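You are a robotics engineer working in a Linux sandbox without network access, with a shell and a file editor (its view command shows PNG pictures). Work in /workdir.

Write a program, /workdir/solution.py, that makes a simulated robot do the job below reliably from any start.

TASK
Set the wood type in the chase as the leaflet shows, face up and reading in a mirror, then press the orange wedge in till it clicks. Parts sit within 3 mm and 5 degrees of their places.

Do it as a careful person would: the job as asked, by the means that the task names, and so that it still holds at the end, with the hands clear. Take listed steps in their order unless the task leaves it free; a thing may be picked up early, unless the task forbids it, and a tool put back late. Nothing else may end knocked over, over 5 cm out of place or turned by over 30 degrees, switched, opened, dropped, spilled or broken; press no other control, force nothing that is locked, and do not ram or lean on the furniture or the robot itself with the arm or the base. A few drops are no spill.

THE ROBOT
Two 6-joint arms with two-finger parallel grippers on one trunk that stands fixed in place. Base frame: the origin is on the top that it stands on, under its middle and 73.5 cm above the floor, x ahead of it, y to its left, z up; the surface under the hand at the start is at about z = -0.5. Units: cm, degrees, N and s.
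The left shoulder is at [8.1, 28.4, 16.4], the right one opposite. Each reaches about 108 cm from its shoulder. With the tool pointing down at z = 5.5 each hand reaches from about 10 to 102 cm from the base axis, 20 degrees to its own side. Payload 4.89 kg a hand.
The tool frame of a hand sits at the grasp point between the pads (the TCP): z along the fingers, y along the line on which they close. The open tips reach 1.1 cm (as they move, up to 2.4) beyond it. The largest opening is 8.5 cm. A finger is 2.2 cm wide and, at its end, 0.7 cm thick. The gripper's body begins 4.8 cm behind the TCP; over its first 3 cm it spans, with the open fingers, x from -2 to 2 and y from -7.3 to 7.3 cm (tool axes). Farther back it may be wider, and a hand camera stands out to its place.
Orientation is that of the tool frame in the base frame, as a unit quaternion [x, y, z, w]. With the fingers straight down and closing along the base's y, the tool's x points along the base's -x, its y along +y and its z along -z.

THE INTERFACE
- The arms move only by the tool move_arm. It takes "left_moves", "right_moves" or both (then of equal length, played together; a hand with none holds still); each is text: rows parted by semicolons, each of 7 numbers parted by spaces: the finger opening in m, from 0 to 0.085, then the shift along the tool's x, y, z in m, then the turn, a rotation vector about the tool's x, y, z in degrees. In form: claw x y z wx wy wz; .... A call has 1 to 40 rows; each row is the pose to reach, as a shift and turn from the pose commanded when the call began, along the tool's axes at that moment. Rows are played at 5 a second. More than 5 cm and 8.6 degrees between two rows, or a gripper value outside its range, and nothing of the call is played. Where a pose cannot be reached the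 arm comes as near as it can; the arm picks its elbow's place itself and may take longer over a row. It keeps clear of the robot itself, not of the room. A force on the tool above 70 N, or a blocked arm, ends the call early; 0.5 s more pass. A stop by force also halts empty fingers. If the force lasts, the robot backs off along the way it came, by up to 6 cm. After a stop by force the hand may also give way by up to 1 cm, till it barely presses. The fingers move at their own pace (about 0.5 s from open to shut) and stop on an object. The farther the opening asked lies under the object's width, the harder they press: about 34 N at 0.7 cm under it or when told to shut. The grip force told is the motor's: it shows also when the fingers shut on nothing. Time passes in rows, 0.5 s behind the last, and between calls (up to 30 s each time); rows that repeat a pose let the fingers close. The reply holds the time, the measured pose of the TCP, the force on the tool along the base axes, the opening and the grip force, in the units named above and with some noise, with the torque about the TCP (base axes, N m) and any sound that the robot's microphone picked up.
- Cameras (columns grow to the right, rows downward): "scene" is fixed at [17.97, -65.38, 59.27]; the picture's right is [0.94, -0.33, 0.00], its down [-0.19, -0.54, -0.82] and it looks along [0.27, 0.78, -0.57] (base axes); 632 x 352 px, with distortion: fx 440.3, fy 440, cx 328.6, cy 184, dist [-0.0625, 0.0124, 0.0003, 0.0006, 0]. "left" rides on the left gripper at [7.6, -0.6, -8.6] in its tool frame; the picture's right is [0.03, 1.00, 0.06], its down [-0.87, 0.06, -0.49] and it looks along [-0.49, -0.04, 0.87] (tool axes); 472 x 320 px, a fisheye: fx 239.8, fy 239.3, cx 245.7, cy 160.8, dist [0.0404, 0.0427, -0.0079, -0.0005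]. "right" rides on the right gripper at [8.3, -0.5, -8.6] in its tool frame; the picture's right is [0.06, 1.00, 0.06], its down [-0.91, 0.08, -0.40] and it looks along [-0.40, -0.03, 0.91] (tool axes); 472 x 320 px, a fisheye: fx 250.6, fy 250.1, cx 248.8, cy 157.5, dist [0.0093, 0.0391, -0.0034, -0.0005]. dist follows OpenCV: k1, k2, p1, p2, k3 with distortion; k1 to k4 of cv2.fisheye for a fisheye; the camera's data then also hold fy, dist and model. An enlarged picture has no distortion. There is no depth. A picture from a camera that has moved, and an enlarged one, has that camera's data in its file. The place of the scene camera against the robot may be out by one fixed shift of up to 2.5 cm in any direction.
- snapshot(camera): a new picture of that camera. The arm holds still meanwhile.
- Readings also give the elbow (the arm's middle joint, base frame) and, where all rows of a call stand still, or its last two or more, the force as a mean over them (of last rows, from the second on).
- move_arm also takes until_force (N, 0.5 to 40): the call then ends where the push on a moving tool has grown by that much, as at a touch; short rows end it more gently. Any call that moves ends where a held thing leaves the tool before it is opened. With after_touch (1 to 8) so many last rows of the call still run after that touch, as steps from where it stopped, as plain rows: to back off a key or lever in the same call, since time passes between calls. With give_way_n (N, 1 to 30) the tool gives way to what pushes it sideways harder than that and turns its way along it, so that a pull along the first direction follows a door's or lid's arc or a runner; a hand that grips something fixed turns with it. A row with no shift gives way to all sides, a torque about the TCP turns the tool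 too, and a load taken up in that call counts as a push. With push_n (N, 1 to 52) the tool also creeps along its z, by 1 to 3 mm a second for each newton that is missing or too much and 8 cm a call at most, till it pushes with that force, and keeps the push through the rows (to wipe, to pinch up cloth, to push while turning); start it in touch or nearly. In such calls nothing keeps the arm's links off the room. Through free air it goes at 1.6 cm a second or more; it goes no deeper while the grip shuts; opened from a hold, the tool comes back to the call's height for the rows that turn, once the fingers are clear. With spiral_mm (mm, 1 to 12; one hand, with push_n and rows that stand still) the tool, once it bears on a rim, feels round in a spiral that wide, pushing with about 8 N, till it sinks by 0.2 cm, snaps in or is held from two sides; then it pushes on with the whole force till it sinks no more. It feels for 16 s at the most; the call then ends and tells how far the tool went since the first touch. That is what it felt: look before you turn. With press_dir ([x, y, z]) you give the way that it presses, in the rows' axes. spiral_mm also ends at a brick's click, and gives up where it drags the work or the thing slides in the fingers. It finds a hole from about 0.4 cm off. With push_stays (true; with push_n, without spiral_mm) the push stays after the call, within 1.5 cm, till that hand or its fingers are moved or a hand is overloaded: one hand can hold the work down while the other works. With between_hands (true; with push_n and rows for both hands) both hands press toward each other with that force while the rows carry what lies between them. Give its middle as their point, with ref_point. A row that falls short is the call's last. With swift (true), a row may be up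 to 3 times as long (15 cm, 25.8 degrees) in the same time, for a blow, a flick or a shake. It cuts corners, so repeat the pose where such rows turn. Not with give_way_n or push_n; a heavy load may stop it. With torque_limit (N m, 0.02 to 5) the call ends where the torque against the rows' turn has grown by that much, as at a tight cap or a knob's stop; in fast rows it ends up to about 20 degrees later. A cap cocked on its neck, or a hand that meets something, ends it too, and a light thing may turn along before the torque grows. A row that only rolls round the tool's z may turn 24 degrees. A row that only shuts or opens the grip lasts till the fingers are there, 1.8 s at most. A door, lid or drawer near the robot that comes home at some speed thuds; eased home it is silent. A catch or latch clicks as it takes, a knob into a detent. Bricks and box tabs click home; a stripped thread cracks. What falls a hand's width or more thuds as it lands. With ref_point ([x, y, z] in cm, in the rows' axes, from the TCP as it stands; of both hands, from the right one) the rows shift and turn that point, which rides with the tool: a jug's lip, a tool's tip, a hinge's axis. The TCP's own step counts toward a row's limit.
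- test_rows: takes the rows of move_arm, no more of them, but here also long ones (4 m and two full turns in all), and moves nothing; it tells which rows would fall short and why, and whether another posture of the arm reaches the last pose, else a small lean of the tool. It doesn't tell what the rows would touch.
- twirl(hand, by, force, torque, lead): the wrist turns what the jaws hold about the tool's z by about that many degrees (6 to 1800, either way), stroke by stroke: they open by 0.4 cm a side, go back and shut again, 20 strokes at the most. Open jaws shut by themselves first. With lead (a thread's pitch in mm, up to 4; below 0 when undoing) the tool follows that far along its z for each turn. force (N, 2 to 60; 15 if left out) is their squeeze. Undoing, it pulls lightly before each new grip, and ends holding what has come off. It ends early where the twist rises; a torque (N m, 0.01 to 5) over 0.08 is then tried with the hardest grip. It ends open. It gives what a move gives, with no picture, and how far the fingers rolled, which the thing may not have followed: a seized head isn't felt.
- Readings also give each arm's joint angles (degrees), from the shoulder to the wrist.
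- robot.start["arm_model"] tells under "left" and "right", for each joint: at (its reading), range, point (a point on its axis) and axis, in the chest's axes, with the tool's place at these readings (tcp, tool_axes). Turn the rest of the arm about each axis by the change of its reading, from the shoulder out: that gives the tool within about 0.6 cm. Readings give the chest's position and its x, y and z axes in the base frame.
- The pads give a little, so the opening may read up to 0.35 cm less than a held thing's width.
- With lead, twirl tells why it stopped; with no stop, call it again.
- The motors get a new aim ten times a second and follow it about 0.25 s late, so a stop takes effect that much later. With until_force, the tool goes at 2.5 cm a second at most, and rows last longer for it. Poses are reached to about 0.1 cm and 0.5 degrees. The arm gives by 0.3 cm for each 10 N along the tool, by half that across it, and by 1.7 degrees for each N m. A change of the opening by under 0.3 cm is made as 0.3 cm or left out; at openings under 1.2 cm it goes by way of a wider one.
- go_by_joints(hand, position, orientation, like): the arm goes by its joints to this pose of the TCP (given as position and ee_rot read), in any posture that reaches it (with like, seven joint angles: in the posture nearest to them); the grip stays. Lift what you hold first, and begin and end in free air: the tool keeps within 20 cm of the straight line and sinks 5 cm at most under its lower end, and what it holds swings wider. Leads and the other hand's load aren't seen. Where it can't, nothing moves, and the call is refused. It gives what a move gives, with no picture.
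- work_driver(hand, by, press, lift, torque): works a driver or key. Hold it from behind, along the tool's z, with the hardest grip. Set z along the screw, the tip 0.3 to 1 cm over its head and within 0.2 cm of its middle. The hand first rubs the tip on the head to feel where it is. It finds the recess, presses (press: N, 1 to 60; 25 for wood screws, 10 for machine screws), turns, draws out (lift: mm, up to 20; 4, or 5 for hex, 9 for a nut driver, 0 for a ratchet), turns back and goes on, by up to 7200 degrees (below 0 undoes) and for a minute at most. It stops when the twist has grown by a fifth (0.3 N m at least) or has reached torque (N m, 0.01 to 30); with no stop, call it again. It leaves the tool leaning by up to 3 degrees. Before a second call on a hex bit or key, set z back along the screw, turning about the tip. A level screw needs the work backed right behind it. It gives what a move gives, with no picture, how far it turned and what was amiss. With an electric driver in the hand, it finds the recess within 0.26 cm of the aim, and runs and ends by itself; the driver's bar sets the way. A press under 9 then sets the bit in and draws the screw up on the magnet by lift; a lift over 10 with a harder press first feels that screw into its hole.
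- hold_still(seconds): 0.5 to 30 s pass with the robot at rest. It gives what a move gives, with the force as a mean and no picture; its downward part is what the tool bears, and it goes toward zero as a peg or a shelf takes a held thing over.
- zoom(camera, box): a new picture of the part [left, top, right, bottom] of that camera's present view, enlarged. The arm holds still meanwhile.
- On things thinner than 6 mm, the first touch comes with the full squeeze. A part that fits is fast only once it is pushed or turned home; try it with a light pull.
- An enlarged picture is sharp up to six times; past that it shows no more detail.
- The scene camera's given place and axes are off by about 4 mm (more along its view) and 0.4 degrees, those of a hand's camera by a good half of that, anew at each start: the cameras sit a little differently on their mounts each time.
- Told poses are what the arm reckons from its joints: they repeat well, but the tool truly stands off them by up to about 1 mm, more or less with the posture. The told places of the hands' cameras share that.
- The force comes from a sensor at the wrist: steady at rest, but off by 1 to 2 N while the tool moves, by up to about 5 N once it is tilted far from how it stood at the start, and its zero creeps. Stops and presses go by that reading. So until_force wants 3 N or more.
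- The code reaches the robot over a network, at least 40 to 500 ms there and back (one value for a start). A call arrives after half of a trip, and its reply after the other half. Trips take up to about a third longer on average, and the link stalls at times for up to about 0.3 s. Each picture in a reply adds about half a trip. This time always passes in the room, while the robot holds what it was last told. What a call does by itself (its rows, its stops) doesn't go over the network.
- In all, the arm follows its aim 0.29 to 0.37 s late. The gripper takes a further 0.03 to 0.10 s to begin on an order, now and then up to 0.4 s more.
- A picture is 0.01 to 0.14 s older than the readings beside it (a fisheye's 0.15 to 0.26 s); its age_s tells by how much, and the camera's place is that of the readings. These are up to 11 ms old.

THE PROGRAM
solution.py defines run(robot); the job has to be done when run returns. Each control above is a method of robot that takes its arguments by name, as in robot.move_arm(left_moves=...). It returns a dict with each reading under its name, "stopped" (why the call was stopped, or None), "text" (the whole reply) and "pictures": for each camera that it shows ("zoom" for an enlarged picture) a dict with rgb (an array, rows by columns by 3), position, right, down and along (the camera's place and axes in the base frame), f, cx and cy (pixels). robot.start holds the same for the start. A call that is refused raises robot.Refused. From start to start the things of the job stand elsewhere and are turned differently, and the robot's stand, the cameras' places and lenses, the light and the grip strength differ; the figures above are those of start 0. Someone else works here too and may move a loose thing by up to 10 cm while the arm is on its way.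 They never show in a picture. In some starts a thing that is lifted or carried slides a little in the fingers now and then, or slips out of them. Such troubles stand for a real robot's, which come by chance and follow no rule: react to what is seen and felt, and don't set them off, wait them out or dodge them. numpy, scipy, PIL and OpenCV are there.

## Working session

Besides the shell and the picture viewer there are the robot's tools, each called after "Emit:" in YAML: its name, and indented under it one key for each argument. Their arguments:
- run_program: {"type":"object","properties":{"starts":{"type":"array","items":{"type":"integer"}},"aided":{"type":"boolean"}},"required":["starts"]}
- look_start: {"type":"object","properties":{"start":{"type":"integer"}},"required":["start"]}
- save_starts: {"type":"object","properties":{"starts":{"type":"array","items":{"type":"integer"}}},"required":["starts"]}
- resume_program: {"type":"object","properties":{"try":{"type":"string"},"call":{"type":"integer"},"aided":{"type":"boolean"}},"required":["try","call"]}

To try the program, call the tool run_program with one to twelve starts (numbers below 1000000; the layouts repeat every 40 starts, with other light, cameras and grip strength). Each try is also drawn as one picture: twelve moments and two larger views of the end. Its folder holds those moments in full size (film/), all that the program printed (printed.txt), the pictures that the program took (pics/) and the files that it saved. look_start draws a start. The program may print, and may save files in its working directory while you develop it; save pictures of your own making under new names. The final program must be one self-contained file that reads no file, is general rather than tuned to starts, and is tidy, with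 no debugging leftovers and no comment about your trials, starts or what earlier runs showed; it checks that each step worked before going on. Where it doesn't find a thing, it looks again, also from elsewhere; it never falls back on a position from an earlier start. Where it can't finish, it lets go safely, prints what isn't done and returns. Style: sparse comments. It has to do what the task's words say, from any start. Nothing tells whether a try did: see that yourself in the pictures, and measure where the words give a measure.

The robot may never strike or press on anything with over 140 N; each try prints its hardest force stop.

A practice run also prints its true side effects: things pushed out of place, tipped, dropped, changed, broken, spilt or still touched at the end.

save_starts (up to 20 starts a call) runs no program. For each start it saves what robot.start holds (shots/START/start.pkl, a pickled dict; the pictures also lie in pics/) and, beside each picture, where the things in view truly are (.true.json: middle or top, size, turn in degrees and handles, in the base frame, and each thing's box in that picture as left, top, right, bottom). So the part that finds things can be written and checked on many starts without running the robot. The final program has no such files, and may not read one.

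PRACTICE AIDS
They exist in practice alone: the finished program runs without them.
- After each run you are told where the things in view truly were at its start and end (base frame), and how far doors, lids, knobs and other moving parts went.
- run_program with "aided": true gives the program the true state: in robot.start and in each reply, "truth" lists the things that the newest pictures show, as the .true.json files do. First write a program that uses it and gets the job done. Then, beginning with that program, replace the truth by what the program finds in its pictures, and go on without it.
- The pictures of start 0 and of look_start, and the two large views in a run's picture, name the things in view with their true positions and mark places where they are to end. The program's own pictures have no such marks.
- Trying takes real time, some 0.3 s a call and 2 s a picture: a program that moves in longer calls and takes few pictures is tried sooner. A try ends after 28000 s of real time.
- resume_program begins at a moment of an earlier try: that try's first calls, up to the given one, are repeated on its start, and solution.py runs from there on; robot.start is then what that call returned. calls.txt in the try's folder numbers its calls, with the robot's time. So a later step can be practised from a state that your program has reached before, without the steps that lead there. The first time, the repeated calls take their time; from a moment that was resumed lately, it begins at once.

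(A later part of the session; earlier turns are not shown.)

```bash
cd /workdir && sed -n 900,982p solution.py && sed -n 1425,1757p solution.py
```

```text
        postures[:, 2] += np.linspace(start[2, 3], goal[2, 3], 200) - self.poses(postures)[:, 2, 3]
        poses = self.poses(postures)
        steps = step_of(inv(poses[:-1]) @ poses[1:])
        effort = np.r_[0, np.cumsum(np.maximum(norm(steps[:, :3]) / 4.0, norm(steps[:, 3:]) / 7.5) + 1e-9)]
        marks = np.linspace(0, effort[-1], int(effort[-1]) + 2)[1:]
        return self.poses(np.transpose([np.interp(marks, effort, column) for column in postures.T]))

    def moves(self, poses, opening):
        steps = step_of(inv(self.aim) @ poses) / [100, 100, 100, 1, 1, 1]
        for last, spin in zip(steps[:, 3:], steps[1:, 3:]):
            spin -= 360 * unit(spin) * (norm(spin - last) > 180)
        rows = (' '.join(f'{value:.5f}' for value in (opening / 100, *step)) for step in steps)
        return {self.side + '_moves': ';'.join(rows)}

    def call(self, control, **arguments):
        try:
            return control(**arguments)
        except self.robot.Refused as refusal:
            raise Blocked(f'the robot refused: {refusal}') from refusal

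    def can_follow(self, poses, opening):
        picks = np.linspace(0, len(poses) - 1, min(len(poses), 40)).round().astype(int)
        try:
            return not self.robot.test_rows(**self.moves(poses[picks], opening)).get(self.side + ' hand would fall short')
        except self.robot.Refused:
            return True

    def play(self, poses, opening=None, rest=2, **options):
        """Moves through the poses, rests at the last for some rows and tells whether it was stopped on the way."""
        self.opening = self.opening if opening is None else opening
        poses = np.reshape(poses, (-1, 4, 4))
        poses = np.concatenate([poses] + [poses[-1:]] * rest)
        for chunk in np.array_split(poses, len(poses) // 22 + 1):
            self.note(self.call(self.robot.move_arm, **self.moves(chunk, self.opening), **options))
            self.aim = chunk[-1]
            self.clicked |= any(word in str(self.reply.get('heard')) for word in ('click', 'snap'))
            if self.reply['stopped'] or 'out of reach' in self.reply['text']:
                self.aim = self.pose
                return True
        return False

    def line(self, goal, stride=3.0, **options):
        return self.play(in_rows(self.aim, goal, stride), **options)

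    def grip(self, opening):
        self.play(self.aim, opening, rest=3)

    def snapshot(self):
        reply = self.call(self.robot.snapshot, camera=self.side)
        return View(reply['pictures'][self.side], self.side).mount(self.correction)

    def zoom(self, box):
        reply = self.call(self.robot.zoom, camera=self.side, box=[int(value) for value in box])
        self.aim = self.pose
        return View(reply['pictures']['zoom'], self.side, self.fingers()).mount(self.correction)

    def zoom_at(self, point, radius):
        self.lens.told = self.pose @ self.bracket
        half = np.clip(radius * self.lens.mount(self.correction).resolution(point), 40, min(self.lens.size) / 2 - 1)
        middle = np.clip(self.lens.project(point), half, self.lens.size - half)
        return self.zoom([*(middle - half), *(middle + half)])

    def fingers(self):
        """Boxes round the two fingers."""
        width = float(self.reading('width'))
        return [(self.pose @ shift(0, side * (width / 2 + 1.0), tip_depth(width) - 3.5), np.array([1.2, 1.04, 3.6]))
                for side in (1, -1)]

    def park(self, heading):
        """A pose high over the table; a positive heading points away from the other arm."""
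        wrist = carry(turn('z', -self.inward * heading), [41.0, self.inward * self.OFFSET, 62.0])
        return self.poses(np.r_[wrist, 0.0, 0.0, 0.0])


# ---------------------------------------------------------------- planning

POLE = np.array([[0.0, 0.0, z, 4.0] for z in range(0, 100, 5)])
PARKS = (5, 35, 65, -30, -60)
DARING = (0.0, 1.0, 2.0, 3.2)
APPROACH, LIFT, PLAY, HEADROOM = 5.5, 4.6, 1.3, 4.5


class Grip:
    def find_wedge(self):
        self.parts = {name: part for name, part in self.parts.items()
                      if name in LINE or redness(self.tiles, origin(part.pose)) < REDDER_THAN_WOOD}
        spots = self.lumps('wedge', self.tiles, origin(self.chase.pose), 42.0, 0.5, 2.0)
        if not any(self.examine('wedge', spot) for spot in spots[:3]):
            self.search('wedge')
        self.map_room()

    def chase_views(self, arm, spots):
        """Close pictures of the chase from those of the spots (along it, hand's turn, height) that are in reach."""
        poses = np.array([self.chase.pose @ shift(x, 0, z) @ turn('z', spin) @ DOWN for x, spin, z in spots])
        park, clear = self.park_for(arm, poses)
        for k in sorted(np.flatnonzero(clear), key=lambda k: arm.posture(poses[k])[5]):
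            with contextlib.suppress(Trouble):
                self.travel(arm, poses[k], 8.5, park)
                yield arm.zoom_at(carry(self.chase.pose, [spots[k][0], 0, 0]), 5.0 if spots[k][2] < 10 else 13.0)

    def poise(self, arm, spot):
        """Brings the shut fingers over a level spot, and returns the pose in which they touch it."""
        pokes = spot @ turn('z', np.array([0, 180])) @ shift(z=tip_depth(0)) @ DOWN
        park, clear = self.park_for(arm, shift(z=3.0) @ pokes)
        poke = pokes[np.argmin(np.abs(arm.posture(pokes) - arm.posture(arm.aim))[:, 5] + 360 * ~clear)]
        self.travel(arm, shift(z=3.0) @ poke, 0.0, park)
        return poke

    def feel_floor(self, arm, chase):
        """The height of the slot's floor, by a light touch of the shut fingers."""
        poke = self.poise(arm, chase.pose)
        touched = arm.line(shift(z=-2.2) @ poke, 0.15, until_force=3.0)
        floor = arm.pose[2, 3] - tip_depth(0)
        arm.line(shift(z=5.0) @ poke, rest=0)
        if not touched:
            raise Trouble('the floor of the chase was not felt')
        return floor

    def calibrate(self):
        """Measures the chase from several sides and by touch, along with how the cameras sit. Tells whether it fits."""
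        arm, mounts = self.setter, {}
        others = list(self.chase_views(self.other(arm), END_VIEWS))
        views = list(self.chase_views(arm, WHOLE_VIEWS + END_VIEWS))
        if len(views) < 2:
            raise Trouble('the chase is out of reach')
        chase, _ = fit_chase(self.chase, views, (2.4, 2.0, 1.5, 1.0), [1.5, 1.5, 0.7, 2, 0.04])
        chase, _ = fit_chase(chase, views, (0.8, 0.5, 0.3), [0.5, 0.5, 0.15, 1, 0.03], mounts)
        chase.pose[2, 3] = self.feel_floor(arm, chase) + SLOT_DEPTH * chase.scale
        for chosen in (views + others, views):
            chase, support = fit_chase(chase, chosen, (1.1, 0.6, 0.3, 0.15, 0.1), [0.3, 0.3, 0.003, 1, 0.02], mounts)
        if support < 0.75:
            self.chase = chase
            return False
        for holder in self.arms + self.tiles + self.wide_views:
            holder.mount(mounts.get(holder.side, np.eye(4)))
        self.adopt_chase(chase, views)
        self.take_stock()
        return True

    def confirm(self, view, part, guesses, priors):
        """Fits a part anew in a close picture, and tells whether that shows it there beyond doubt."""
        pose, support = fit_part([view], part, guesses, priors, self.obstacles(part)[3:], 3)
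        colour = sample(likeness(view, self.chase, origin(pose)), view.project(carry(pose, CUBE * part.half / 2)))
        letter = self.reader.match(view, part, pose) if part.name in GLYPHS and pose[2, 2] > 0.9 else None
        there = colour.mean() > 0.2 and (support > 0.7 if letter is None else letter > 0.6 and support > 0.55)
        if there:
            part.pose = pose
        return there

    def inspect(self, arm, part):
        """Measures a part from just above it, and tells whether it lies about as was thought."""
        expected = part.pose
        view = arm.zoom_at(origin(expected), 5.0)
        x, y, spin = lattice(around(0.9, 0.1), around(0.9, 0.1), around(6, 3)).reshape(-1, 3).T
        upright = np.abs(expected[2, :3])
        guesses = frame(origin(expected)) @ shift(x, y) @ turn('z', spin) @ frame(rotation=expected[:3, :3])
        there = self.confirm(view, part, guesses, [*(0.2 - 0.17 * upright), *(0.3 + 4 * upright)])
        del self.parts[part.name]
        self.read(view)
        if there:
            self.parts[part.name] = part
        elif part.name not in self.parts or alike(expected, self.parts[part.name].pose, 0.5, 6):
            raise Lost('it was not where it had been')
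        return there

    def shows_seated(self, view, part):
        seat = self.chase.seat(part)
        return self.confirm(view, part, seat @ shift(around(0.8, 0.05)), IN_SLOT) and alike(seat, part.pose, 0.4, 4.0)

    def unseated(self, names):
        """Those of the parts that no picture of the chase shows in their seats."""
        spots = WHOLE_VIEWS
        for _ in range(2):
            for view in self.chase_views(self.setter, spots):
                names = [name for name in names if not self.shows_seated(view, self.parts[name])]
                if not names:
                    return []
            seats = [inv(self.chase.pose) @ self.chase.seat(self.parts[name]) for name in names]
            spots = [(seat[0, 3], spin, 7) for seat in seats for spin in (0, 90, 180, -90)]
        return names

    # ------------------------------------------------------------ handling

    def holds(self, arm, grip):
        return -0.5 < arm.reading('width') - grip.width < 0.25

    def check_hold(self, arm, grip):
        if not self.holds(arm, grip):
            raise Lost('it left the fingers')

    def pick(self, arm, part, grip):
        tool = part.pose @ grip.tool
        arm.line(tool @ shift(z=-2.6), until_force=8.0, rest=0)
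        arm.line(tool, 0.5, until_force=6.0, rest=1)
        arrived = alike(tool, arm.pose, 0.5, 3.0)
        if arrived:
            arm.grip(grip.width - 1.0)
        if not (arrived and self.holds(arm, grip)):
            arm.grip(max(grip.open, float(arm.reading('width')) + 0.6))
            arm.line(tool @ shift(z=-APPROACH))
            raise Trouble('it was not gripped')
        grip.tool = grip.tool @ frame(origin(inv(tool) @ arm.pose) * [1, 0, 1])

    def measure_hold(self, arm, part, grip):
        """Finds in a picture how the part sits in the fingers now."""
        self.check_hold(arm, grip)
        pose = arm.pose @ inv(grip.tool)
        view = arm.zoom_at(origin(pose), 3.8)
        across = np.abs(np.round(grip.tool[:3, 1]))
        sideways = unit(np.cross(arm.pose[:3, 1], origin(pose) - view.eye))
        slips = lattice(around(1.2, 0.08), around(30, 3)).reshape(-1, 2)
        guesses = frame(slips[:, :1] * sideways) @ pose @ nudge(slips[:, 1:] * np.r_[0, 0, 0, across])
        seen, support = fit_part([view], part, pose[None], [*(0.1 - 0.04 * across), *(0.5 + across)])
        slid, rival = fit_part([view], part, guesses, [*(0.3 - 0.24 * across), *(0.5 + 2.5 * across)], tries=8)
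        if max(support, rival) > 0.6:
            grip.tool = inv(slid if rival > support + 0.18 else seen) @ arm.pose

    def let_go(self, arm):
        arm.grip(float(arm.reading('width')) + 0.9)
        arm.line(shift(z=LIFT + 1.0) @ arm.aim, 1.5)

    def unload(self, arm):
        """Lowers whatever is still in the fingers till it rests, and lets go of it."""
        if arm.is_loaded():
            arm.line(shift(z=self.chase.table - arm.aim[2, 3]) @ arm.aim, 0.4, until_force=4.0)
            self.let_go(arm)

    def put_down(self, arm, part, grip, place):
        """Sets the held part down, as near to level as the hand has room for."""
        self.travel(arm, shift(z=LIFT) @ place @ grip.planned, arm.opening, None, part, grip)
        self.measure_hold(arm, part, grip)
        lean = step_of(grip.planned @ inv(grip.tool)) * [0, 0, 0, 1, 1, 1]
        poses = place @ nudge(np.linspace(0, 1, 9)[:, None] * lean)
        tools = shift(z=part.half_height(poses) - part.half_height(place)) @ poses @ grip.tool
        tool = tools[np.argmax(np.minimum(self.clearance(arm, tools, grip.open, self.other(arm).aim, part), 0.2))]
        arm.line(shift(z=1.0) @ tool, 0.5, until_force=6.0, rest=0)
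        arm.line(shift(z=-0.6) @ tool, 0.2, until_force=3.0)
        if arm.pose[2, 3] > tool[2, 3] + 0.3:
            arm.line(shift(z=-0.6) @ tool, 0.2, until_force=4.0)
        self.check_hold(arm, grip)
        if arm.pose[2, 3] > tool[2, 3] + 0.8:
            self.failed.append((arm.side, tool))
            raise Trouble('there was no room to set it down')
        part.pose = place
        self.cleared.append(part.box())
        self.let_go(arm)

    def insert(self, arm, part, grip):
        """Lowers the held part into the slot, a little short of the line, and slides it up to the line."""
        depth, seat = SLOT_DEPTH * part.scale, self.chase.seat(part)
        hemmed_in = any(other.seated and (inv(seat) @ other.pose)[0, 3] < 0 for other in self.parts.values())
        gap = 0.0 if part.name == 'wedge' else 0.12 if hemmed_in else 0.7

        def tool_at(height):
            return seat @ shift(-gap, 0, height) @ grip.tool

        def offset():
            return origin(inv(seat) @ arm.pose @ inv(grip.tool))

        self.travel(arm, tool_at(LIFT - 0.8), arm.opening, None, part, grip)
        for feeling in (False, True):
            arm.line(tool_at(depth + 1.4), 0.5, until_force=6.0)
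            self.measure_hold(arm, part, grip)
            if not alike(inv(grip.planned), inv(grip.tool), 0.6, 8.0):
                raise Trouble('it slid in the fingers')
            arm.line(tool_at(depth + 0.3), 0.5, until_force=6.0)
            arm.line(tool_at(0.15), 0.15, until_force=4.0)
            self.check_hold(arm, grip)
            if feeling and offset()[2] > depth - 0.4:
                arm.play(arm.aim, push_n=6.0, spiral_mm=3.0)
                arm.aim = arm.pose
                arm.line(shift(z=0.15 - offset()[2]) @ arm.aim, 0.15, until_force=4.0)
            if offset()[2] < depth - 0.4:
                break
        else:
            raise Trouble('it did not go into the chase')
        if gap:
            arm.line(frame(seat[:3, 0] * (0.6 - offset()[0])) @ arm.aim, 0.12, until_force=4.0)
        arm.line(shift(z=-0.7) @ arm.aim, 0.1, until_force=3.0)
        self.check_hold(arm, grip)
        part.pose = seat
        self.let_go(arm)

    def give_back(self, arm, part, grip):
        """After a move that failed, puts the part back where it was taken, or else straight down."""
        arm.grip(arm.opening)
        try:
            self.check_hold(arm, grip)
            self.back_off()
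            self.put_down(arm, part, grip, part.pose)
        except Trouble as trouble:
            self.unload(arm)
            raise Lost(trouble) from trouble

    def advance(self, part, arm, park, grip, place):
        """One move of a part on its way to its seat."""
        self.last_places[part.name] = origin(part.pose)
        tool = part.pose @ grip.tool
        try:
            self.travel(arm, tool @ shift(z=-APPROACH), grip.open, park)
            if not self.inspect(arm, part):
                return
            self.pick(arm, part, grip)
        except Trouble:
            self.failed.append((arm.side, tool))
            raise
        try:
            if arm.line(shift(z=LIFT) @ arm.aim, 1.2, rest=0) and self.holds(arm, grip):
                arm.line(tool @ shift(z=-APPROACH), 1.2, until_force=6.0)
            self.check_hold(arm, grip)
            if place is None:
                self.insert(arm, part, grip)
            else:
                self.put_down(arm, part, grip, place)
        except Trouble as trouble:
            if isinstance(trouble, Blocked):
                self.failed.append((arm.side, tool))
            self.give_back(arm, part, grip)
            raise
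        finally:
            self.last_places[part.name] = origin(arm.pose)
        if place is None:
            part.seated = self.shows_seated(arm.zoom_at(origin(part.pose), 4.6), part) or not self.unseated([part.name])

    def set_part(self, name):
        reason, looked_again, self.failed = 'it took too many moves', False, []
        for _ in range(36):
            if name not in self.parts:
                self.search(name)
            part = self.parts.get(name)
            if part is None:
                raise Trouble(f'the {name} block was not found')
            if part.seated:
                return
            plan = self.plan(part)
            if plan is None:
                if looked_again:
                    raise Trouble(f'no hand can reach the {name} block')
                self.last_places[name], looked_again = origin(self.parts.pop(name).pose), True
                continue
            try:
                self.advance(part, *plan)
            except Trouble as trouble:
                print(f'The {name} block needs another try: {trouble}.')
                reason = trouble
                self.back_off()
                if isinstance(trouble, Lost):
                    self.parts.pop(name, None)
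        raise Trouble(f'the {name} block could not be set: {reason}')

    def set_line(self):
        astray = LINE
        for _ in range(3):
            for name in astray:
                self.set_part(name)
            astray = self.unseated(LINE)
            if not astray:
                return
            for name in astray:
                self.parts[name].seated = False
        raise Trouble('the line does not stay in place')

    def press_wedge(self):
        """Presses on the wedge with the shut fingers, harder and harder till it clicks."""
        arm, wedge = self.setter, self.parts['wedge']
        for _ in range(3):
            tool = self.poise(arm, self.chase.seat(wedge) @ shift(wedge.half[0] - 1.3, 0, wedge.half[2]))
            arm.grip(0.0)
            arm.line(shift(z=-0.6) @ tool, 0.2, until_force=3.0)
            for _ in range(14):
                arm.line(shift(z=-0.2) @ arm.aim)
                if arm.clicked or arm.reading('ft_force')[2] > MOST_PUSH or arm.pose[2, 3] < tool[2, 3] - 0.6:
                    break
            arm.line(shift(z=4.0) @ tool, 1.5)
            if arm.clicked:
                return
        raise Trouble('the wedge did not click')

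    def work(self):
        self.tiles = list(self.survey())
        if self.chase is None:
            raise Trouble('the chase was not found')
        self.take_stock()
        self.choose_setter()
        if not any(self.calibrate() for _ in range(3)):
            raise Trouble('the chase could not be measured')
        for name in LINE:
            if name not in self.parts:
                self.search(name)
        self.find_wedge()
        self.set_line()
        self.setter.clicked = False
        self.set_part('wedge')
        self.press_wedge()
        astray = self.unseated(LINE + ['wedge'])
        if astray:
            raise Trouble('out of place after locking: ' + ', '.join(astray))

    def withdraw(self):
        if self.setter is not None:
            with contextlib.suppress(Trouble):
                for arm in self.arms:
                    self.unload(arm)
                self.back_off()
                self.travel(self.setter, self.parks(self.setter)[0], 8.5)


def run(robot):
    job = Job(robot)
    try:
        job.work()
        print('The line is set and the wedge has clicked in.')
    except Exception as trouble:
        waiting = [name for name in LINE + ['wedge'] if name not in job.parts or not job.parts[name].seated]
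        print(f'Not done: {trouble}. Not set: {", ".join(waiting) or "nothing"}.')
    job.withdraw()
```

```bash
cd /workdir && cat build.sh final.sh && sed -n 1,20p solution.py && sed -n 126,290p solution.py && sed -n 786,850p solution.py
```

```text
#!/bin/bash
cd /workdir; cat src/[a-e]_*.py ${@:-src/[f-z]_*.py} > solution.py; python3 -m py_compile solution.py && wc -l solution.py
#!/bin/bash
cd /workdir; python3 - <<'P'
import glob,re
s=''.join(open(f).read() for f in sorted(glob.glob('src/[a-z]_*.py')))
s=''.join(l for l in s.splitlines(True) if '#DEV' not in l)
s=re.sub(r'\n{4,}','\n\n\n',s)
open('solution.py','w').write(s)
P
python3 -m py_compile solution.py && wc -l solution.py && awk 'length>125{print FILENAME":"FNR": "length}' solution.py; grep -n "log(\|dump(\|open(\|DEV" solution.py
"""Set THANK(heart)YOU in the chase, mirrored and face up, then lock the line with the wedge.

Lengths are in cm, angles in degrees, forces in N. Poses are 4 x 4 matrices in the base frame.
"""
import contextlib
import functools
import itertools

import cv2
import numpy as np
from numpy.linalg import inv
from scipy import ndimage
from scipy.optimize import least_squares
from scipy.spatial.transform import Rotation

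UP = np.array([0.0, 0.0, 1.0])
DOWN = np.diag([-1.0, 1.0, -1.0, 1.0])
CUBE = np.array(list(itertools.product((-1.0, 0.0, 1.0), repeat=3)))


def symmetric(*half):
    return list(half) + [(-x, y) for x, y in half[::-1] if x]


def heart_outline():
    lobe = np.radians(np.linspace(-42, 140, 8))
    return symmetric((0, -1.125), *zip(0.55 + 0.62 * np.cos(lobe), 0.435 + 0.62 * np.sin(lobe)), (0, 0.72))


# The leaflet's order, starting at the yellow arrow.
LINE = ['T', 'H', 'A', 'N', 'K', 'heart', 'Y', 'O', 'U']
WIDTHS = {'T': 2.02, 'H': 2.21, 'A': 2.32, 'N': 2.27, 'K': 2.16, 'heart': 2.7, 'Y': 2.1, 'O': 2.38, 'U': 2.07,
          'E': 1.95, 'L': 1.8, 'wedge': 1.58}
LENGTH, HEIGHT, RELIEF = 3.0, 2.14, 0.18
WEDGE_HEIGHT, CHAMFER = 2.25, (0.25, 0.15, 0.7)
SLOT_LENGTH, SLOT_WIDTH, SLOT_DEPTH, RAIL, RIM_HEIGHT = 22.0, 3.13, 1.0, 1.15, 1.8

# The mirrored faces as seen from above: outline counter-clockwise, then a hole clockwise.
GLYPHS = {
    'T': [symmetric((0.235, -1.26), (0.235, 0.8), (0.815, 0.8), (0.815, 1.26))],
    'H': [symmetric((0.44, -0.235), (0.44, -1.26), (0.905, -1.26), (0.905, 1.26), (0.44, 1.26), (0.44, 0.235))],
    'A': [symmetric((0.335, -0.795), (0.485, -1.26), (0.96, -1.26), (0.275, 1.26)),
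          symmetric((0, 0.455), (0.215, -0.3))],
    'N': [[(0.93, -1.26), (0.93, 1.26), (0.39, 1.26), (-0.45, -0.36), (-0.45, 1.26),
           (-0.93, 1.26), (-0.93, -1.26), (-0.39, -1.26), (0.45, 0.36), (0.45, -1.26)]],
    'K': [[(0.89, -1.26), (0.89, 1.26), (0.42, 1.26), (0.42, 0.345), (-0.28, 1.26), (-0.89, 1.26),
           (-0.12, 0.265), (-0.89, -1.26), (-0.35, -1.26), (0.2, -0.155), (0.42, -0.435), (0.42, -1.26)]],
    'heart': [heart_outline()],
    'Y': [symmetric((0.235, -1.26), (0.235, -0.245), (0.855, 1.15), (0.855, 1.26), (0.405, 1.26), (0, 0.385))],
    'O': [symmetric((0.49, -1.26), (0.975, -0.87), (0.975, 0.87), (0.49, 1.26)),
          symmetric((0.3, 0.79), (0.49, 0.63), (0.49, -0.63), (0.3, -0.79))],
    'U': [symmetric((0.43, -1.26), (0.835, -0.875), (0.835, 1.26), (0.37, 1.26), (0.37, -0.655), (0.21, -0.8))],
    'E': [[(0.76, -1.26), (0.76, 1.26), (-0.76, 1.26), (-0.76, 0.79), (0.33, 0.79), (0.33, 0.235), (-0.45, 0.235),
           (-0.45, -0.235), (0.33, -0.235), (0.33, -0.79), (-0.76, -0.79), (-0.76, -1.26)]],
    'L': [[(0.7, -1.26), (0.7, 1.26), (0.29, 1.26), (0.29, -0.78), (-0.7, -0.78), (-0.7, -1.26)]],
}
SPARES = ('E', 'L')
DOUBT = {'heart': 0.05, 'E': 0.08, 'L': 0.08}
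REVERSIBLE = ('H', 'N', 'O', 'wedge')


def ring(points):
    return zip(points, np.roll(points, -1, axis=0))


def rectangle(x, y, z):
    return np.array([[x, -y, z], [x, y, z], [-x, y, z], [-x, -y, z]], float)


def trace(edges, spacing, margin):
    """Points along edges (start, end, ...), away from their ends, each with its edge's direction and further data."""
    rows = []
    for a, b, *data in edges:
        length = norm(b - a) - 2 * margin
        count = int(length / spacing + 0.9)
        rows += [(a + unit(b - a) * (margin + length * (k + 0.5) / count), unit(b - a), *data) for k in range(count)]
    return [np.array(column) for column in zip(*rows)]


def half_size(name):
    return np.array([WIDTHS[name], LENGTH, WEDGE_HEIGHT if name == 'wedge' else HEIGHT]) / 2


@functools.lru_cache(maxsize=None)
def edge_model(name):
    """Edge points and directions, the normals of the two faces there, and how many of these must be seen (least, most).

    The shorter a normal, the more squarely its face must be seen to count.
    """
    x, y, z = half_size(name)
    levels = [rectangle(x, y, -z), rectangle(x, y, z)]
    if name == 'wedge':
        levels[:1] = [rectangle(x - CHAMFER[0], y - CHAMFER[1], -z), rectangle(x, y, CHAMFER[2] - z)]
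    sides = [np.array([low[k - 1], low[k], high[k], high[k - 1]])
             for low, high in zip(levels, levels[1:]) for k in range(4)]
    creases = {}
    for face in sides + [levels[0][::-1], levels[-1]]:
        normal = unit(np.cross(face[1] - face[0], face[2] - face[1]))
        for a, b in ring(face):
            creases.setdefault(tuple(np.round(a + b, 3)), [a, b]).append(normal)
    edges = [(a, b, (m, n), (1, 2 if m @ n < 0.8 else 1)) for a, b, m, n in creases.values()]
    for polygon in GLYPHS.get(name, []):
        for a, b in ring(np.array([(*corner, z) for corner in polygon])):
            wall = 99 * unit(np.cross(b - a, UP))
            edges += [(a, b, (UP / 6, wall), (2, 2)), (a + RELIEF * UP, b + RELIEF * UP, (UP / 6, -wall), (2, 2))]
    return trace(edges, 0.22, 0.08)


class Part:
    """A type block or the wedge: x across its width, y to the letter's top, z out of its face."""

    def __init__(self, name, scale, pose=None):
        self.name, self.scale, self.pose = name, scale, pose
        self.score = 0.0
        self.seated = False

    @property
    def half(self):
        return self.scale * half_size(self.name)

    def box(self):
        return self.pose, self.half

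    def rank(self):
        """How far to believe it: plain shapes also match by chance."""
        return 2.0 if self.seated else self.score - DOUBT.get(self.name, 0.0)

    def half_height(self, pose):
        return np.abs(pose[..., 2, :3]) @ self.half

    def edges(self, poses, chosen):
        """The chosen edge points and their directions, at these poses."""
        points, directions = edge_model(self.name)[:2]
        return carry(poses, self.scale * points[chosen]), directions[chosen] @ np.swapaxes(poses[..., :3, :3], -1, -2)

    def facing(self, poses, eye):
        """Which edge points show toward an eye, at each of these poses."""
        points, _, normals, counts = edge_model(self.name)
        eyes = np.einsum('...ij,...i', poses[..., :3, :3], eye - origin(poses)) / self.scale
        grazing = 0.06 * norm(eyes)[..., None]
        count = sum(eyes @ normals[:, k].T - np.sum(points * normals[:, k], 1) > grazing for k in (0, 1))
        return (counts[:, 0] <= count) & (count <= counts[:, 1])


class Chase:
    """Its frame lies in the middle of the slot at rim height; the line starts at +x, letters point to +y."""

    def __init__(self, pose, scale):
        self.pose, self.scale = pose, scale

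    @property
    def table(self):
        return self.pose[2, 3] - RIM_HEIGHT * self.scale

    def outline(self):
        return trace(ring(rectangle(SLOT_LENGTH / 2, SLOT_WIDTH / 2, 0.0)), 0.25, 0.2)

    def boxes(self):
        sizes = [(12.2, 2.75, RIM_HEIGHT), (12.5, 3.5, 0.85), (14.8, 1.2, 1.3)]
        return [(self.pose @ shift(z=self.scale * (z / 2 - RIM_HEIGHT)), self.scale * np.array([x, y, z / 2]))
                for x, y, z in sizes]

    def in_slot(self, points):
        return box_distance(points, self.pose, self.scale * np.array([SLOT_LENGTH / 2, SLOT_WIDTH / 2, SLOT_DEPTH])) < 0

    def seat(self, part):
        """A part's pose in the finished line."""
        if part.name == 'wedge':
            along = (SLOT_LENGTH + sum(WIDTHS[name] for name in LINE)) / 2
        else:
            along = sum(WIDTHS[name] for name in LINE[:LINE.index(part.name)]) + WIDTHS[part.name] / 2
        return self.pose @ shift(self.scale * (SLOT_LENGTH / 2 - along), 0.0, part.half[2] - self.scale * SLOT_DEPTH)


# ---------------------------------------------------------------- pictures

RIM_TINT = np.float32([-0.5, 1.0, 0.0])
INK_TINT = np.float32([0.0, 1.0, -0.5])
MOUNT_PLAY = [0.25, 0.25, 0.5, 0.25, 0.25, 0.25]
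REDDER_THAN_WOOD = 0.6
ON_TABLE = [0.2, 0.2, 0.1, 0.01, 0.01, 4.0]


class View:
    """A picture of a hand's camera."""


# ---------------------------------------------------------------- the arms

def tip_depth(opening):
    """How far the fingertips reach beyond the tool's origin."""
    return np.sqrt(5.72 ** 2 - (opening / 2 - 0.57) ** 2) - 3.3


def hand_balls(opening):
    """The hand as balls (x, y, z, radius) in the tool frame."""
    inner, tip = opening / 2, tip_depth(opening)
    side = [(x, inner + 0.35, tip - back, 0.38) for x in (-0.8, 0.0, 0.8) for back in (0.33, 1.1)]
    side += [(0, inner + 0.8, tip - 2.4, 1.1), (0, inner + 1.2, tip - 4.4, 1.4), (0, 3.9 + 0.18 * opening, -6.0, 1.8)]
    body = [(0, 0, -8.2, 3.8), (0, 0, -12.5, 3.9), (0, 0, -17.0, 4.1), (8.1, 0, -10.2, 2.6), (4.8, 0, -11.0, 2.0),
            (-4.0, 0, -10.5, 2.3)]
    return np.array(side + [(x, -y, z, r) for x, y, z, r in side] + body)


def gaps(balls, others):
    """The least gap between two sets of balls, for each pose."""
    apart = norm(balls[..., :, None, :3] - others[..., None, :, :3])
    return (apart - balls[..., :, None, 3] - others[..., None, :, 3]).min((-1, -2))


def in_rows(start, goal, stride, spin=7.5):
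    """Even steps along the straight line from one pose to another."""
    step = step_of(inv(start) @ goal)
    count = int(max(norm(step[:3]) / stride, norm(step[3:]) / spin)) + 1
    return start @ nudge(np.arange(1, count + 1)[:, None] * step / count)


class Arm:
    UPPER, FOREARM, WRIST, HAND, OFFSET = 42.5, 39.2, 10.0, 24.2, 13.4

    def __init__(self, robot, side):
        self.robot, self.side = robot, side
        self.base = np.array(robot.start['arm_model'][side]['point'][0]) + robot.start['chest position']
        self.inward = -np.sign(self.base[1])
        self.opening = min(8.5, robot.start[side + '_width'])
        self.note(robot.start)
        self.aim = self.pose
        self.lens = View(robot.start['pictures'][side], side)
        self.bracket = inv(self.pose) @ self.lens.told
        self.correction = np.eye(4)
        self.clicked = False

    def mount(self, correction):
        self.correction = correction

    def note(self, reply):
        self.reply = reply
        self.pose = frame(self.reading('position'), Rotation.from_quat(self.reading('ee_rot')).as_matrix())

    def reading(self, name):
        return np.array(self.reply[f'{self.side}_{name}'], float)

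    def is_loaded(self):
        return self.reading('width') > self.opening + 0.4

    def heading(self, wrist):
        return bearing(wrist) - self.inward * np.degrees(np.arcsin(np.minimum(1, self.OFFSET / norm(wrist[..., :2]))))

    def posture(self, poses):
        """The wrist's place from the shoulder (3 numbers) and the hand's pitch, lean and roll against the arm."""
```

```bash
cd /workdir && grep -n "MOST_PUSH" src/*.py && ls runs/039_start2001/pics | tail -12 && sed -n 325,358p runs/039_start2001/calls.txt | tr '\n' ';' && grep -n "#DEV" src/g_job.py | cut -c1-220 && cat > solution.py <<'E'
import numpy as np
def run(robot):
    def show(r):
        print(np.round(r['right_position'],2), r['right_ft_force'], r['right_torque'], r['right_ee_rot'], r['right_width'], r.get('heard'), r.get('stopped'))
    show(robot.start)
    for k in range(15):
        r = robot.move_arm(right_moves=';'.join(['0 0 0 0.002 0 0 0']*3))
        show(r)
        if r.get('stopped') or 'click' in str(r.get('heard')): break
    print(r['text'])
E
```

```text
src/g_job.py:8:MOST_PUSH = 60.0
src/g_job.py:550:                if arm.clicked or arm.reading('ft_force')[2] > MOST_PUSH or arm.pose[2, 3] < tool[2, 3] - 0.6:
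358_zoom.json
358_zoom.png
366_zoom.json
366_zoom.png
374_zoom.json
374_zoom.png
382_zoom.json
382_zoom.png
391_zoom.json
391_zoom.png
398_zoom.json
398_zoom.png
325 610.9 s move_arm;326 613.1 s move_arm;327 615.0 s move_arm;328 616.7 s move_arm;329 616.9 s test_rows;330 621.6 s move_arm;331 621.8 s zoom;332 624.5 s move_arm;333 626.8 s move_arm;334 628.7 s move_arm;335 630.7 s move_arm;336 631.0 s test_rows;337 634.1 s move_arm;338 635.9 s move_arm;339 636.1 s zoom;340 638.4 s move_arm;341 640.6 s move_arm;342 642.5 s move_arm;343 644.1 s move_arm;344 644.4 s test_rows;345 648.0 s move_arm;346 651.7 s move_arm;347 653.5 s move_arm;348 653.7 s zoom;349 656.0 s move_arm;350 658.9 s move_arm;351 660.1 s move_arm;352 662.0 s move_arm;353 664.1 s move_arm;354 664.3 s zoom;355 664.8 s test_rows;356 667.2 s move_arm;357 668.9 s move_arm;358 673.1 s move_arm;12:def log(*items):  #DEV
13:    print(*[np.round(i, 2).tolist() if isinstance(i, (np.ndarray, float, np.floating)) else 'F' + i.split()[3] if isinstance(i, str) and 'as much as was asked' in i else i for i in items], file=open('log.txt', 'a'), f
16:def dump(job, tag, views=(), **more):  #DEV
17:    import pickle  #DEV
18:    job.dumps = getattr(job, 'dumps', 0) + 1  #DEV
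19:    pack = lambda v: {**{k: x for k, x in v.__dict__.items() if k != 'hues'}, 'rgb': cv2.imencode('.png', np.round(v.rgb).astype(np.uint8))[1]}  #DEV
20:    state = dict(more, views=[pack(v) for v in views], chase=job.chase and job.chase.__dict__, daring=job.daring, setter=job.setter and job.setter.side, parts={n: p.__dict__ for n, p in job.parts.items()},  #DEV
21:                 room=job.room and {k: v for k, v in job.room.__dict__.items() if k not in ('field', 'cells')}, arms=[{**{k: v for k, v in a.__dict__.items() if k not in ('robot', 'reply')}, 'lens': pack(a.lens)} for 
22:    pickle.dump(state, open(f'{job.dumps:02d}_{tag}.pkl', 'wb'))  #DEV
44:            dump(self, 'route', side=arm.side, goal=goal, opening=narrow, part=part and part.name, grip=grip and grip.__dict__, floor=floor); log('NOROUTE', arm.side, origin(arm.aim), origin(goal))  #DEV
47:            log('SHORT', arm.side, origin(arm.pose), origin(goal))  #DEV
74:            log('chase', arm.side, score, support, origin(chase.pose), chase.scale)  #DEV
83:        log('arrow', evidence)  #DEV
135:        log('seen', {n: (round(p.score, 2), *np.round(p.pose[:2, 3], 1).tolist()) for n, p in self.parts.items()})  #DEV
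167:        log(' circle', arm.side, point, distance, len(poses), len(views))  #DEV
205:            log(' examine', guess, spot, part.score, *([match, origin(part.pose), redness(views, origin(part.pose), screens).item(), 'up', part.pose[2, :3]] if part.score and redness(views, origin(part.pose), screens
206:            if guess == name: dump(self, 'examine', views, name=name, spot=spot, pose=part.pose)  #DEV
219:        log('search', name, self.last_places.get(name))  #DEV
228:            dump(self, 'search', views, name=name, spot=place)  #DEV
246:        log('wedge lumps', np.array(spots[:3]))  #DEV
273:        log('touch', floor, arm.reading('ft_force'), 'vision', chase.pose[2, 3] - SLOT_DEPTH * chase.scale)  #DEV
297:        log('calibrated', arm.side, len(views), support, origin(chase.pose), bearing(chase.pose[:3, 0]), '%.4f' % chase.scale, 'table', chase.table, step_of(arm.correction), len(others), step_of(self.other(arm).corre
299:        dump(self, 'stock', self.tiles + self.wide_views)  #DEV
307:        log(' confirm', part.name, support, letter, colour.mean().item(), step_of(inv(guesses[len(guesses) // 2]) @ pose))  #DEV
308:        if part.name == 'wedge': log('  flipped', fit_part([view], part, (pose @ turn('x', 180))[None], priors, self.obstacles(part)[3:])[1])  #DEV
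310:        if not there: dump(self, 'confirm', [view], part=part.name, guesses=guesses, priors=priors)  #DEV
363:        log(' pick', step_of(inv(tool) @ arm.pose)[:3], 'w', arm.reading('width'), grip.width, arm.reading('gripper_force'), arm.reading('ft_force'))  #DEV
381:        log(' hold', support, step_of(inv(pose) @ seen), 'rival', rival, step_of(inv(pose) @ slid), 'SLID' * bool(rival > max(0.6, support + 0.18)))  #DEV
382:        if support < 0.8 or rival > support + 0.06: dump(self, 'hold', [view], part=part.name, pose=pose, seen=seen, slid=slid, side=arm.side, grip=grip.__dict__)  #DEV
406:        log(' put', step_of(inv(place) @ arm.pose @ inv(grip.tool)), arm.reading('ft_force'))  #DEV
436:            hover = offset()  #DEV
438:            log(' down', hover, offset(), arm.reading('ft_force'), 'RIM' * bool(offset()[2] > depth - 0.4))  #DEV
442:                log(' spiral', offset(), arm.reading('ft_force'))  #DEV
451:        slide = offset()  #DEV
453:        log(' slide', slide, 'floor', offset())  #DEV
471:        log(part.name, arm.side, 'seat' if place is None else origin(place), 'at', origin(part.pose), 'tilt', np.degrees(np.arccos(min(1, -(part.pose @ grip.tool)[2, 2]))), 'dare', self.daring, 't', arm.reply['time_s
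519:                log('LOST' if isinstance(trouble, Lost) else 'TROUBLE', name, trouble)  #DEV
533:            log('line check', astray)  #DEV
549:                log(' press', origin(inv(tool) @ arm.pose), arm.reading('ft_force'), arm.clicked)  #DEV
574:        log('FINAL', astray, [np.round(origin(inv(self.chase.seat(p)) @ p.pose)[0], 2).item() for p in map(self.parts.get, LINE + ['wedge'])])  #DEV
593:        import traceback; log(traceback.format_exc())  #DEV
```

Emit:
resume_program:
  try: "039_start2001"
  call: 358

```text
start 2001: the program ran to its end; ended at 695 s after 15 calls; force stops 0; side effects: ty wedge is still touched; picture: runs/040_start2001/film.png
truly, at the start (base frame, cm): letter t type block middle [24.8, 30.3, 0.1], turned 73.0 degrees; letter h type block middle [22.3, -8.9, 0.1], turned 130.0 degrees; letter a type block middle [15.3, 13.0, 0.1], turned -55.0 degrees; letter n type block middle [18.0, -6.4, 0.1], turned 130.0 degrees; letter k type block middle [41.4, -2.2, 0.1], turned 22.0 degrees; heart type block middle [39.7, -14.3, 0.1], turned -143.0 degrees; letter y type block middle [11.9, 17.3, 0.1], turned -122.0 degrees; letter o type block middle [11.7, -7.4, 0.1], turned 72.0 degrees; letter u type block middle [21.6, 40.4, 0.1], turned -156.0 degrees; lock wedge middle [31.2, 18.4, -0.2], turned -48.0 degrees; type leaflet middle [56.8, -5.2, 12.5], turned -85.0 degrees; letter e type block middle [32.9, 38.7, 0.3], turned -74.0 degrees; letter l type block middle [35.4, -25.0, 0.3], turned -106.0 degrees
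truly, at the end (base frame, cm): letter t type block middle [25.7, -3.4, 0.9], turned -88.0 degrees; letter h type block middle [25.7, -1.4, 0.9], turned -88.0 degrees; letter a type block middle [25.6, 0.7, 0.9], turned -88.0 degrees; letter n type block middle [25.5, 2.8, 0.9], turned -88.0 degrees; letter k type block middle [25.5, 4.8, 0.9], turned -88.0 degrees; heart type block middle [25.4, 7.1, 0.9], turned -88.0 degrees; letter y type block middle [25.3, 9.3, 0.9], turned -88.0 degrees; letter o type block middle [25.2, 11.4, 0.9], turned -88.0 degrees; letter u type block middle [25.1, 13.5, 0.9], turned -88.0 degrees; lock wedge middle [25.1, 15.3, 0.9], turned 92.0 degrees; letter e type block middle [32.9, 38.7, 0.3], turned -74.0 degrees; type leaflet middle [56.8, -5.2, 12.5], turned -85.0 degrees; letter l type block middle [35.4, -25.0, 0.3], turned -106.0 degrees
 17 (right hand): the force on the tool changed by as much as was asked; the commanded pose now lies on the row's line, as far along as the tool got
[25.08 15.72  4.36] [-0.5, -1.0, 4.6] [0.01, 0.01, 0.0] [0.695, 0.719, 0.0, 0.0] 0.0 None None
[25.1  15.75  4.35] [-0.9, -2.7, 9.3] [0.02, 0.06, 0.03] [0.694, 0.72, 0.001, 0.001] 0.0 None None
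[25.1  15.74  4.35] [-0.7, -1.0, 14.0] [-0.06, 0.04, 0.0] [0.694, 0.72, 0.001, 0.0] 0.0 None None
[25.1  15.74  4.35] [-1.5, -2.3, 18.6] [-0.06, 0.07, 0.03] [0.694, 0.72, 0.001, 0.0] 0.0 None None
[25.1  15.74  4.34] [-2.2, -3.5, 23.1] [-0.12, 0.09, 0.02] [0.694, 0.72, 0.001, 0.001] 0.0 None None
[25.11 15.75  4.33] [-2.7, -4.7, 27.8] [-0.2, 0.15, 0.03] [0.694, 0.72, 0.001, 0.001] 0.0 None None
[25.11 15.75  4.33] [-3.8, -6.4, 32.8] [-0.21, 0.12, 0.08] [0.693, 0.721, 0.001, 0.002] 0.0 None None
[25.12 15.76  4.34] [-4.6, -7.3, 36.9] [-0.33, 0.12, 0.08] [0.693, 0.721, 0.001, 0.002] 0.0 None None
[25.12 15.76  4.34] [-4.9, -8.0, 39.5] [-0.37, 0.14, 0.08] [0.693, 0.721, 0.001, 0.002] 0.0 None None
[25.12 15.77  4.34] [-5.6, -9.4, 44.6] [-0.4, 0.17, 0.08] [0.693, 0.721, 0.0, 0.003] 0.0 None None
[25.12 15.77  4.33] [-6.2, -10.5, 49.0] [-0.46, 0.21, 0.07] [0.693, 0.721, 0.0, 0.003] 0.0 None None
[25.12 15.77  4.33] [-7.0, -11.9, 54.0] [-0.5, 0.21, 0.06] [0.693, 0.721, 0.0, 0.003] 0.0 None None
[25.12 15.77  4.32] [-7.7, -12.7, 58.6] [-0.59, 0.22, 0.07] [0.693, 0.72, -0.001, 0.003] 0.0 None None
[25.12 15.78  4.31] [-7.9, -13.7, 63.3] [-0.67, 0.29, 0.06] [0.693, 0.72, -0.001, 0.003] 0.0 None None
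[25.12 15.78  4.3 ] [-8.6, -15.0, 67.5] [-0.7, 0.29, 0.03] [0.693, 0.721, -0.001, 0.004] 0.0 None None
time_s: 695.1
left_position: [48.0, 32.33, 54.0]
left_ee_rot: [-0.039, 0.999, -0.003, 0.002]
left_ft_force: [-0.3, 0.2, -0.3]
left_mean force: [-0.39, 0.17, -0.2]
left_torque: [-0.03, -0.04, -0.01]
left_width: 8.53
left_gripper_force: 0.1
left_joint angles: [-5.3, -4.3, 0.0, 64.7, 60.5, 89.7, -0.8]
left_elbow: [2.88, 40.99, 58.79]
right_position: [25.12, 15.78, 4.3]
right_ee_rot: [0.693, 0.721, -0.001, 0.004]
right_ft_force: [-8.6, -15.0, 67.5]
right_mean force: [-8.9, -14.97, 67.73]
right_torque: [-0.7, 0.29, 0.03]
right_width: 0.0
right_gripper_force: 24.3
right_joint angles: [59.1, 27.7, 0.0, 103.0, 130.4, 90.4, 147.0]
right_elbow: [15.5, -24.68, 53.99]
right joints allow a turn about the tool's z of: [20.0, -320.0]
chest position: [-0.02, -0.01, 16.4]
chest axes: [[1.0, 0.0, 0.0006], [0.0, 1.0, 0.0003], [-0.0006, -0.0003, 1.0]]
```

```bash
cd /workdir && cp keep/final_v7.py solution.py; for d in runs/038_start12{30,31,33,34,39} runs/037_start12{09,10}; do echo == $d; grep -E "^touch|^calibrated" $d/log.txt | cut -c1-150; awk '/^wedge .* seat/{buf=""} {buf=buf"\n"$0} END{print buf}' $d/log.txt | grep -E "down|slide|press|hold|pick" | cut -c1-170; done
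```

```text
== runs/038_start1230
touch 0.05 [0.2, 0.5, 0.9] vision -0.25
calibrated right 6 1.0 [28.31, 2.23, 0.99] -91.59 0.9458 table -0.71 [0.14, -0.01, 0.23, -0.22, 0.01, 0.18] 4 [0.15, 0.05, -0.48, 0.25, 0.03, -0.04]
 pick [-0.03, -0.04, 0.01] w 2.84 2.84 44.0 [1.5, -0.2, 0.6]
 hold 0.98 [0.05, -0.02, 0.02, -0.06, 0.29, 0.06] rival 0.98 [0.06, -0.02, 0.01, -0.05, 0.32, 0.05] 
 down [0.04, -0.03, 1.22] [-0.01, 0.02, 0.19] [0.3, -0.3, 1.1] 
 slide [-0.01, 0.02, 0.19] floor [-0.01, 0.02, 0.19]
 press [0.06, 0.02, -0.13] [-0.1, -0.7, 5.4] False
 press [0.05, 0.02, -0.12] [0.6, 0.0, 9.5] False
 press [0.07, 0.04, -0.11] [0.0, -1.6, 14.9] False
 press [0.07, 0.04, -0.1] [-0.7, -2.3, 19.7] False
 press [0.08, 0.04, -0.09] [-1.5, -3.6, 24.3] False
 press [0.06, 0.04, -0.02] [-3.1, -5.0, 27.3] True
== runs/038_start1231
touch -0.05 [-0.2, 0.3, 0.6] vision -0.14
calibrated left 6 1.0 [39.44, 56.76, 0.97] -100.46 1.0206 table -0.87 [-0.07, 0.08, 0.03, 0.11, -0.03, -0.02] 0 [0.0, 0.0, 0.0, 0.0, 0.0, 0.0]
 pick [-0.04, -0.02, -0.07] w 3.08 3.06 71.2 [0.4, -0.5, 0.9]
 hold 0.96 [-0.02, -0.02, 0.02, -0.08, 0.14, 0.2] rival 0.96 [-0.03, -0.01, 0.03, -0.07, 0.11, 0.2] 
 down [-0.0, -0.01, 1.38] [-0.02, 0.01, 0.17] [-0.4, 1.8, -0.1] 
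 slide [-0.02, 0.01, 0.17] floor [-0.03, 0.01, 0.17]
 press [0.04, -0.01, -0.14] [0.0, -1.1, 5.3] False
 press [0.06, -0.01, -0.14] [-1.0, -1.7, 10.4] False
 press [0.08, -0.01, -0.13] [-2.1, -2.8, 15.9] False
 press [0.11, 0.01, -0.11] [-3.3, -4.2, 21.6] False
 press [0.11, 0.01, -0.11] [-3.9, -5.4, 26.7] False
 press [0.11, 0.01, -0.1] [-4.7, -6.2, 31.9] False
 press [0.12, 0.01, -0.1] [-5.6, -7.6, 37.3] False
 press [0.12, 0.01, -0.09] [-6.3, -8.5, 42.2] False
 press [0.13, 0.0, -0.08] [-7.0, -9.5, 47.5] False
 press [0.1, -0.02, -0.0] [-8.1, -10.1, 49.8] True
== runs/038_start1233
touch -0.02 [0.2, -0.7, 0.5] vision -1.02
calibrated right 6 1.0 [25.59, 5.28, 0.94] -88.75 0.9572 table -0.78 [-0.02, 0.22, 0.39, -0.04, 0.17, -0.47] 4 [0.02, -0.14, 0.55, 0.17, -0.03, 0.0]
 pick [-0.03, -0.01, -0.03] w 2.89 2.87 70.7 [-0.2, 0.1, 0.7]
 hold 1.0 [0.0, -0.0, 0.02, 0.09, -0.38, -0.07] rival 1.0 [-0.0, -0.0, 0.03, 0.09, -0.43, -0.07] 
 down [-0.03, -0.01, 1.28] [-0.05, 0.01, 0.15] [-1.7, 2.9, 0.3] 
 slide [-0.05, 0.01, 0.15] floor [-0.05, -0.01, 0.15]
 press [-0.04, 0.04, -0.13] [-0.7, -0.1, 4.9] False
 press [-0.07, 0.03, -0.12] [-1.7, -1.3, 9.7] False
 press [-0.07, 0.04, -0.11] [-1.0, -1.1, 14.2] False
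 press [-0.06, 0.04, -0.1] [-2.8, -0.5, 18.6] False
 press [-0.07, 0.04, 0.02] [-2.8, -3.2, 21.3] True
== runs/038_start1234
touch 0.39 [0.4, 0.1, 0.7] vision 0.1
calibrated left 6 1.0 [28.37, 4.8, 1.31] -88.62 0.9254 table -0.35 [-0.13, -0.05, -0.23, -0.32, -0.01, -0.22] 4 [0.11, 0.15, 0.19, -0.07, 0.08, 0.03]
 pick [0.05, -0.03, 0.03] w 2.76 2.78 57.2 [-0.4, -0.1, 0.9]
 hold 1.0 [0.02, 0.01, 0.01, 0.1, -0.11, -0.07] rival 1.0 [0.02, 0.01, 0.0, 0.1, -0.11, -0.07] 
 down [0.02, 0.06, 1.22] [-0.03, 0.06, 0.17] [-0.7, 0.6, 1.4] 
 slide [-0.03, 0.06, 0.17] floor [-0.03, 0.06, 0.18]
 press [-0.04, 0.06, -0.12] [-1.4, 0.9, 5.8] False
 press [-0.05, 0.07, -0.12] [-3.5, 2.2, 12.0] False
 press [-0.04, 0.06, -0.11] [-3.0, 2.0, 17.2] False
 press [-0.06, 0.07, -0.1] [-6.0, 3.8, 24.0] False
 press [-0.05, 0.07, -0.09] [-5.8, 3.6, 29.2] False
 press [-0.05, 0.07, -0.09] [-6.6, 4.2, 35.3] False
 press [-0.05, 0.08, -0.08] [-7.9, 5.0, 40.7] False
 press [-0.05, 0.1, -0.04] [-8.4, 5.4, 43.7] False
 press [-0.0, 0.04, 0.0] [-10.5, 7.7, 47.9] True
== runs/038_start1239
touch 0.01 [0.2, 0.0, 0.6] vision -0.06
calibrated left 6 1.0 [27.95, 5.04, 0.93] -93.22 0.9239 table -0.73 [-0.04, -0.17, -0.09, -0.31, -0.06, -0.21] 4 [-0.1, 0.24, 0.3, 0.06, 0.0, 0.11]
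 pick [0.02, 0.01, -0.08] w 2.76 2.77 68.2 [0.9, 0.1, -0.1]
 hold 0.98 [-0.01, 0.01, 0.02, -0.05, 0.04, 0.13] rival 0.98 [-0.01, 0.01, 0.02, -0.05, 0.03, 0.13] 
 down [-0.03, 0.01, 1.24] [-0.01, 0.01, 0.2] [1.3, 0.7, -0.1] 
 slide [-0.01, 0.01, 0.2] floor [-0.02, 0.03, 0.13]
 press [0.03, 0.04, 0.01] [0.3, 1.1, 2.9] True
== runs/037_start1209
touch 0.67 [0.2, -0.2, 0.5] vision 0.47
calibrated left 6 1.0 [31.44, 3.65, 1.65] -98.22 0.9776 table -0.11 [-0.03, 0.04, -0.26, -0.08, 0.3, -0.11] 4 [0.02, 0.15, 0.1, 0.04, -0.06, 0.07]
 pick [0.0, 0.01, -0.01] w 2.92 2.93 76.7 [-0.7, 0.5, 0.5]
 hold 0.95 [-0.04, -0.03, -0.06, 0.03, 0.46, -0.09] rival 0.95 [-0.04, -0.03, -0.07, 0.04, 0.52, -0.09] 
 down [0.04, -0.02, 1.3] [-0.03, -0.03, 0.18] [-0.5, 0.5, -0.4] 
 slide [-0.03, -0.03, 0.18] floor [0.01, -0.01, 0.12]
 press [-0.03, 0.08, -0.11] [-0.9, 1.2, 5.2] False
 press [0.01, 0.09, -0.09] [-0.8, -0.1, 10.5] False
 press [-0.04, 0.11, -0.08] [-2.0, 2.9, 16.7] False
 press [-0.01, 0.07, -0.01] [-1.2, 3.5, 18.8] True
== runs/037_start1210
touch 0.15 [-0.7, 0.5, 0.7] vision 0.08
calibrated right 6 1.0 [26.87, 5.76, 1.18] -91.79 1.0336 table -0.68 [0.18, -0.14, 0.34, -0.26, 0.37, 0.15] 4 [-0.04, -0.01, 0.56, -0.09, -0.04, 0.4]
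 pick [-0.01, 0.01, -0.03] w 3.12 3.1 54.1 [-0.4, 1.9, 2.2]
 hold 1.0 [-0.03, 0.0, 0.04, 0.09, 0.85, -0.02] rival 1.0 [-0.04, 0.0, 0.06, 0.08, 0.83, -0.01] 
 down [-0.03, 0.0, 1.43] [-0.05, -0.01, 0.23] [-0.8, 2.8, 1.5] 
 slide [-0.05, -0.01, 0.23] floor [-0.04, -0.02, 0.23]
 press [-0.02, 0.04, -0.13] [-1.4, 1.2, 5.5] False
 press [0.01, 0.06, -0.12] [-2.0, 0.0, 10.3] False
 press [0.02, 0.05, -0.12] [-0.8, -1.9, 14.7] False
 press [0.01, 0.05, -0.12] [-3.7, -0.6, 19.3] False
 press [0.05, 0.07, -0.11] [-4.8, -4.1, 24.8] False
 press [0.03, 0.07, -0.11] [-5.3, -2.9, 29.0] False
 press [0.04, 0.06, -0.1] [-3.6, -3.7, 33.3] False
 press [0.04, 0.06, -0.1] [-6.6, -4.8, 38.3] False
 press [0.04, 0.06, -0.09] [-7.1, -5.7, 40.5] False
 press [0.05, 0.05, -0.09] [-5.3, -6.7, 44.7] False
 press [0.05, 0.06, -0.08] [-8.5, -7.6, 49.9] False
 press [0.04, 0.02, 0.02] [-9.8, -9.0, 53.6] True
```

```bash
cd /workdir && python -c "
from PIL import Image
import glob
fs=sorted(glob.glob('runs/039_start2001/pics/*_zoom.png'))[-4:]
ims=[Image.open(f).convert('RGB') for f in fs]
print(fs,[i.size for i in ims])
W=Image.new('RGB',(1280,1280))
for k,i in enumerate(ims): W.paste(i.resize((640,640)),(640*(k%2),640*(k//2)))
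W.save('/tmp/w2001.png')"
```

```text
['runs/039_start2001/pics/374_zoom.png', 'runs/039_start2001/pics/382_zoom.png', 'runs/039_start2001/pics/391_zoom.png', 'runs/039_start2001/pics/398_zoom.png'] [(472, 472), (472, 472), (472, 472), (472, 472)]
```

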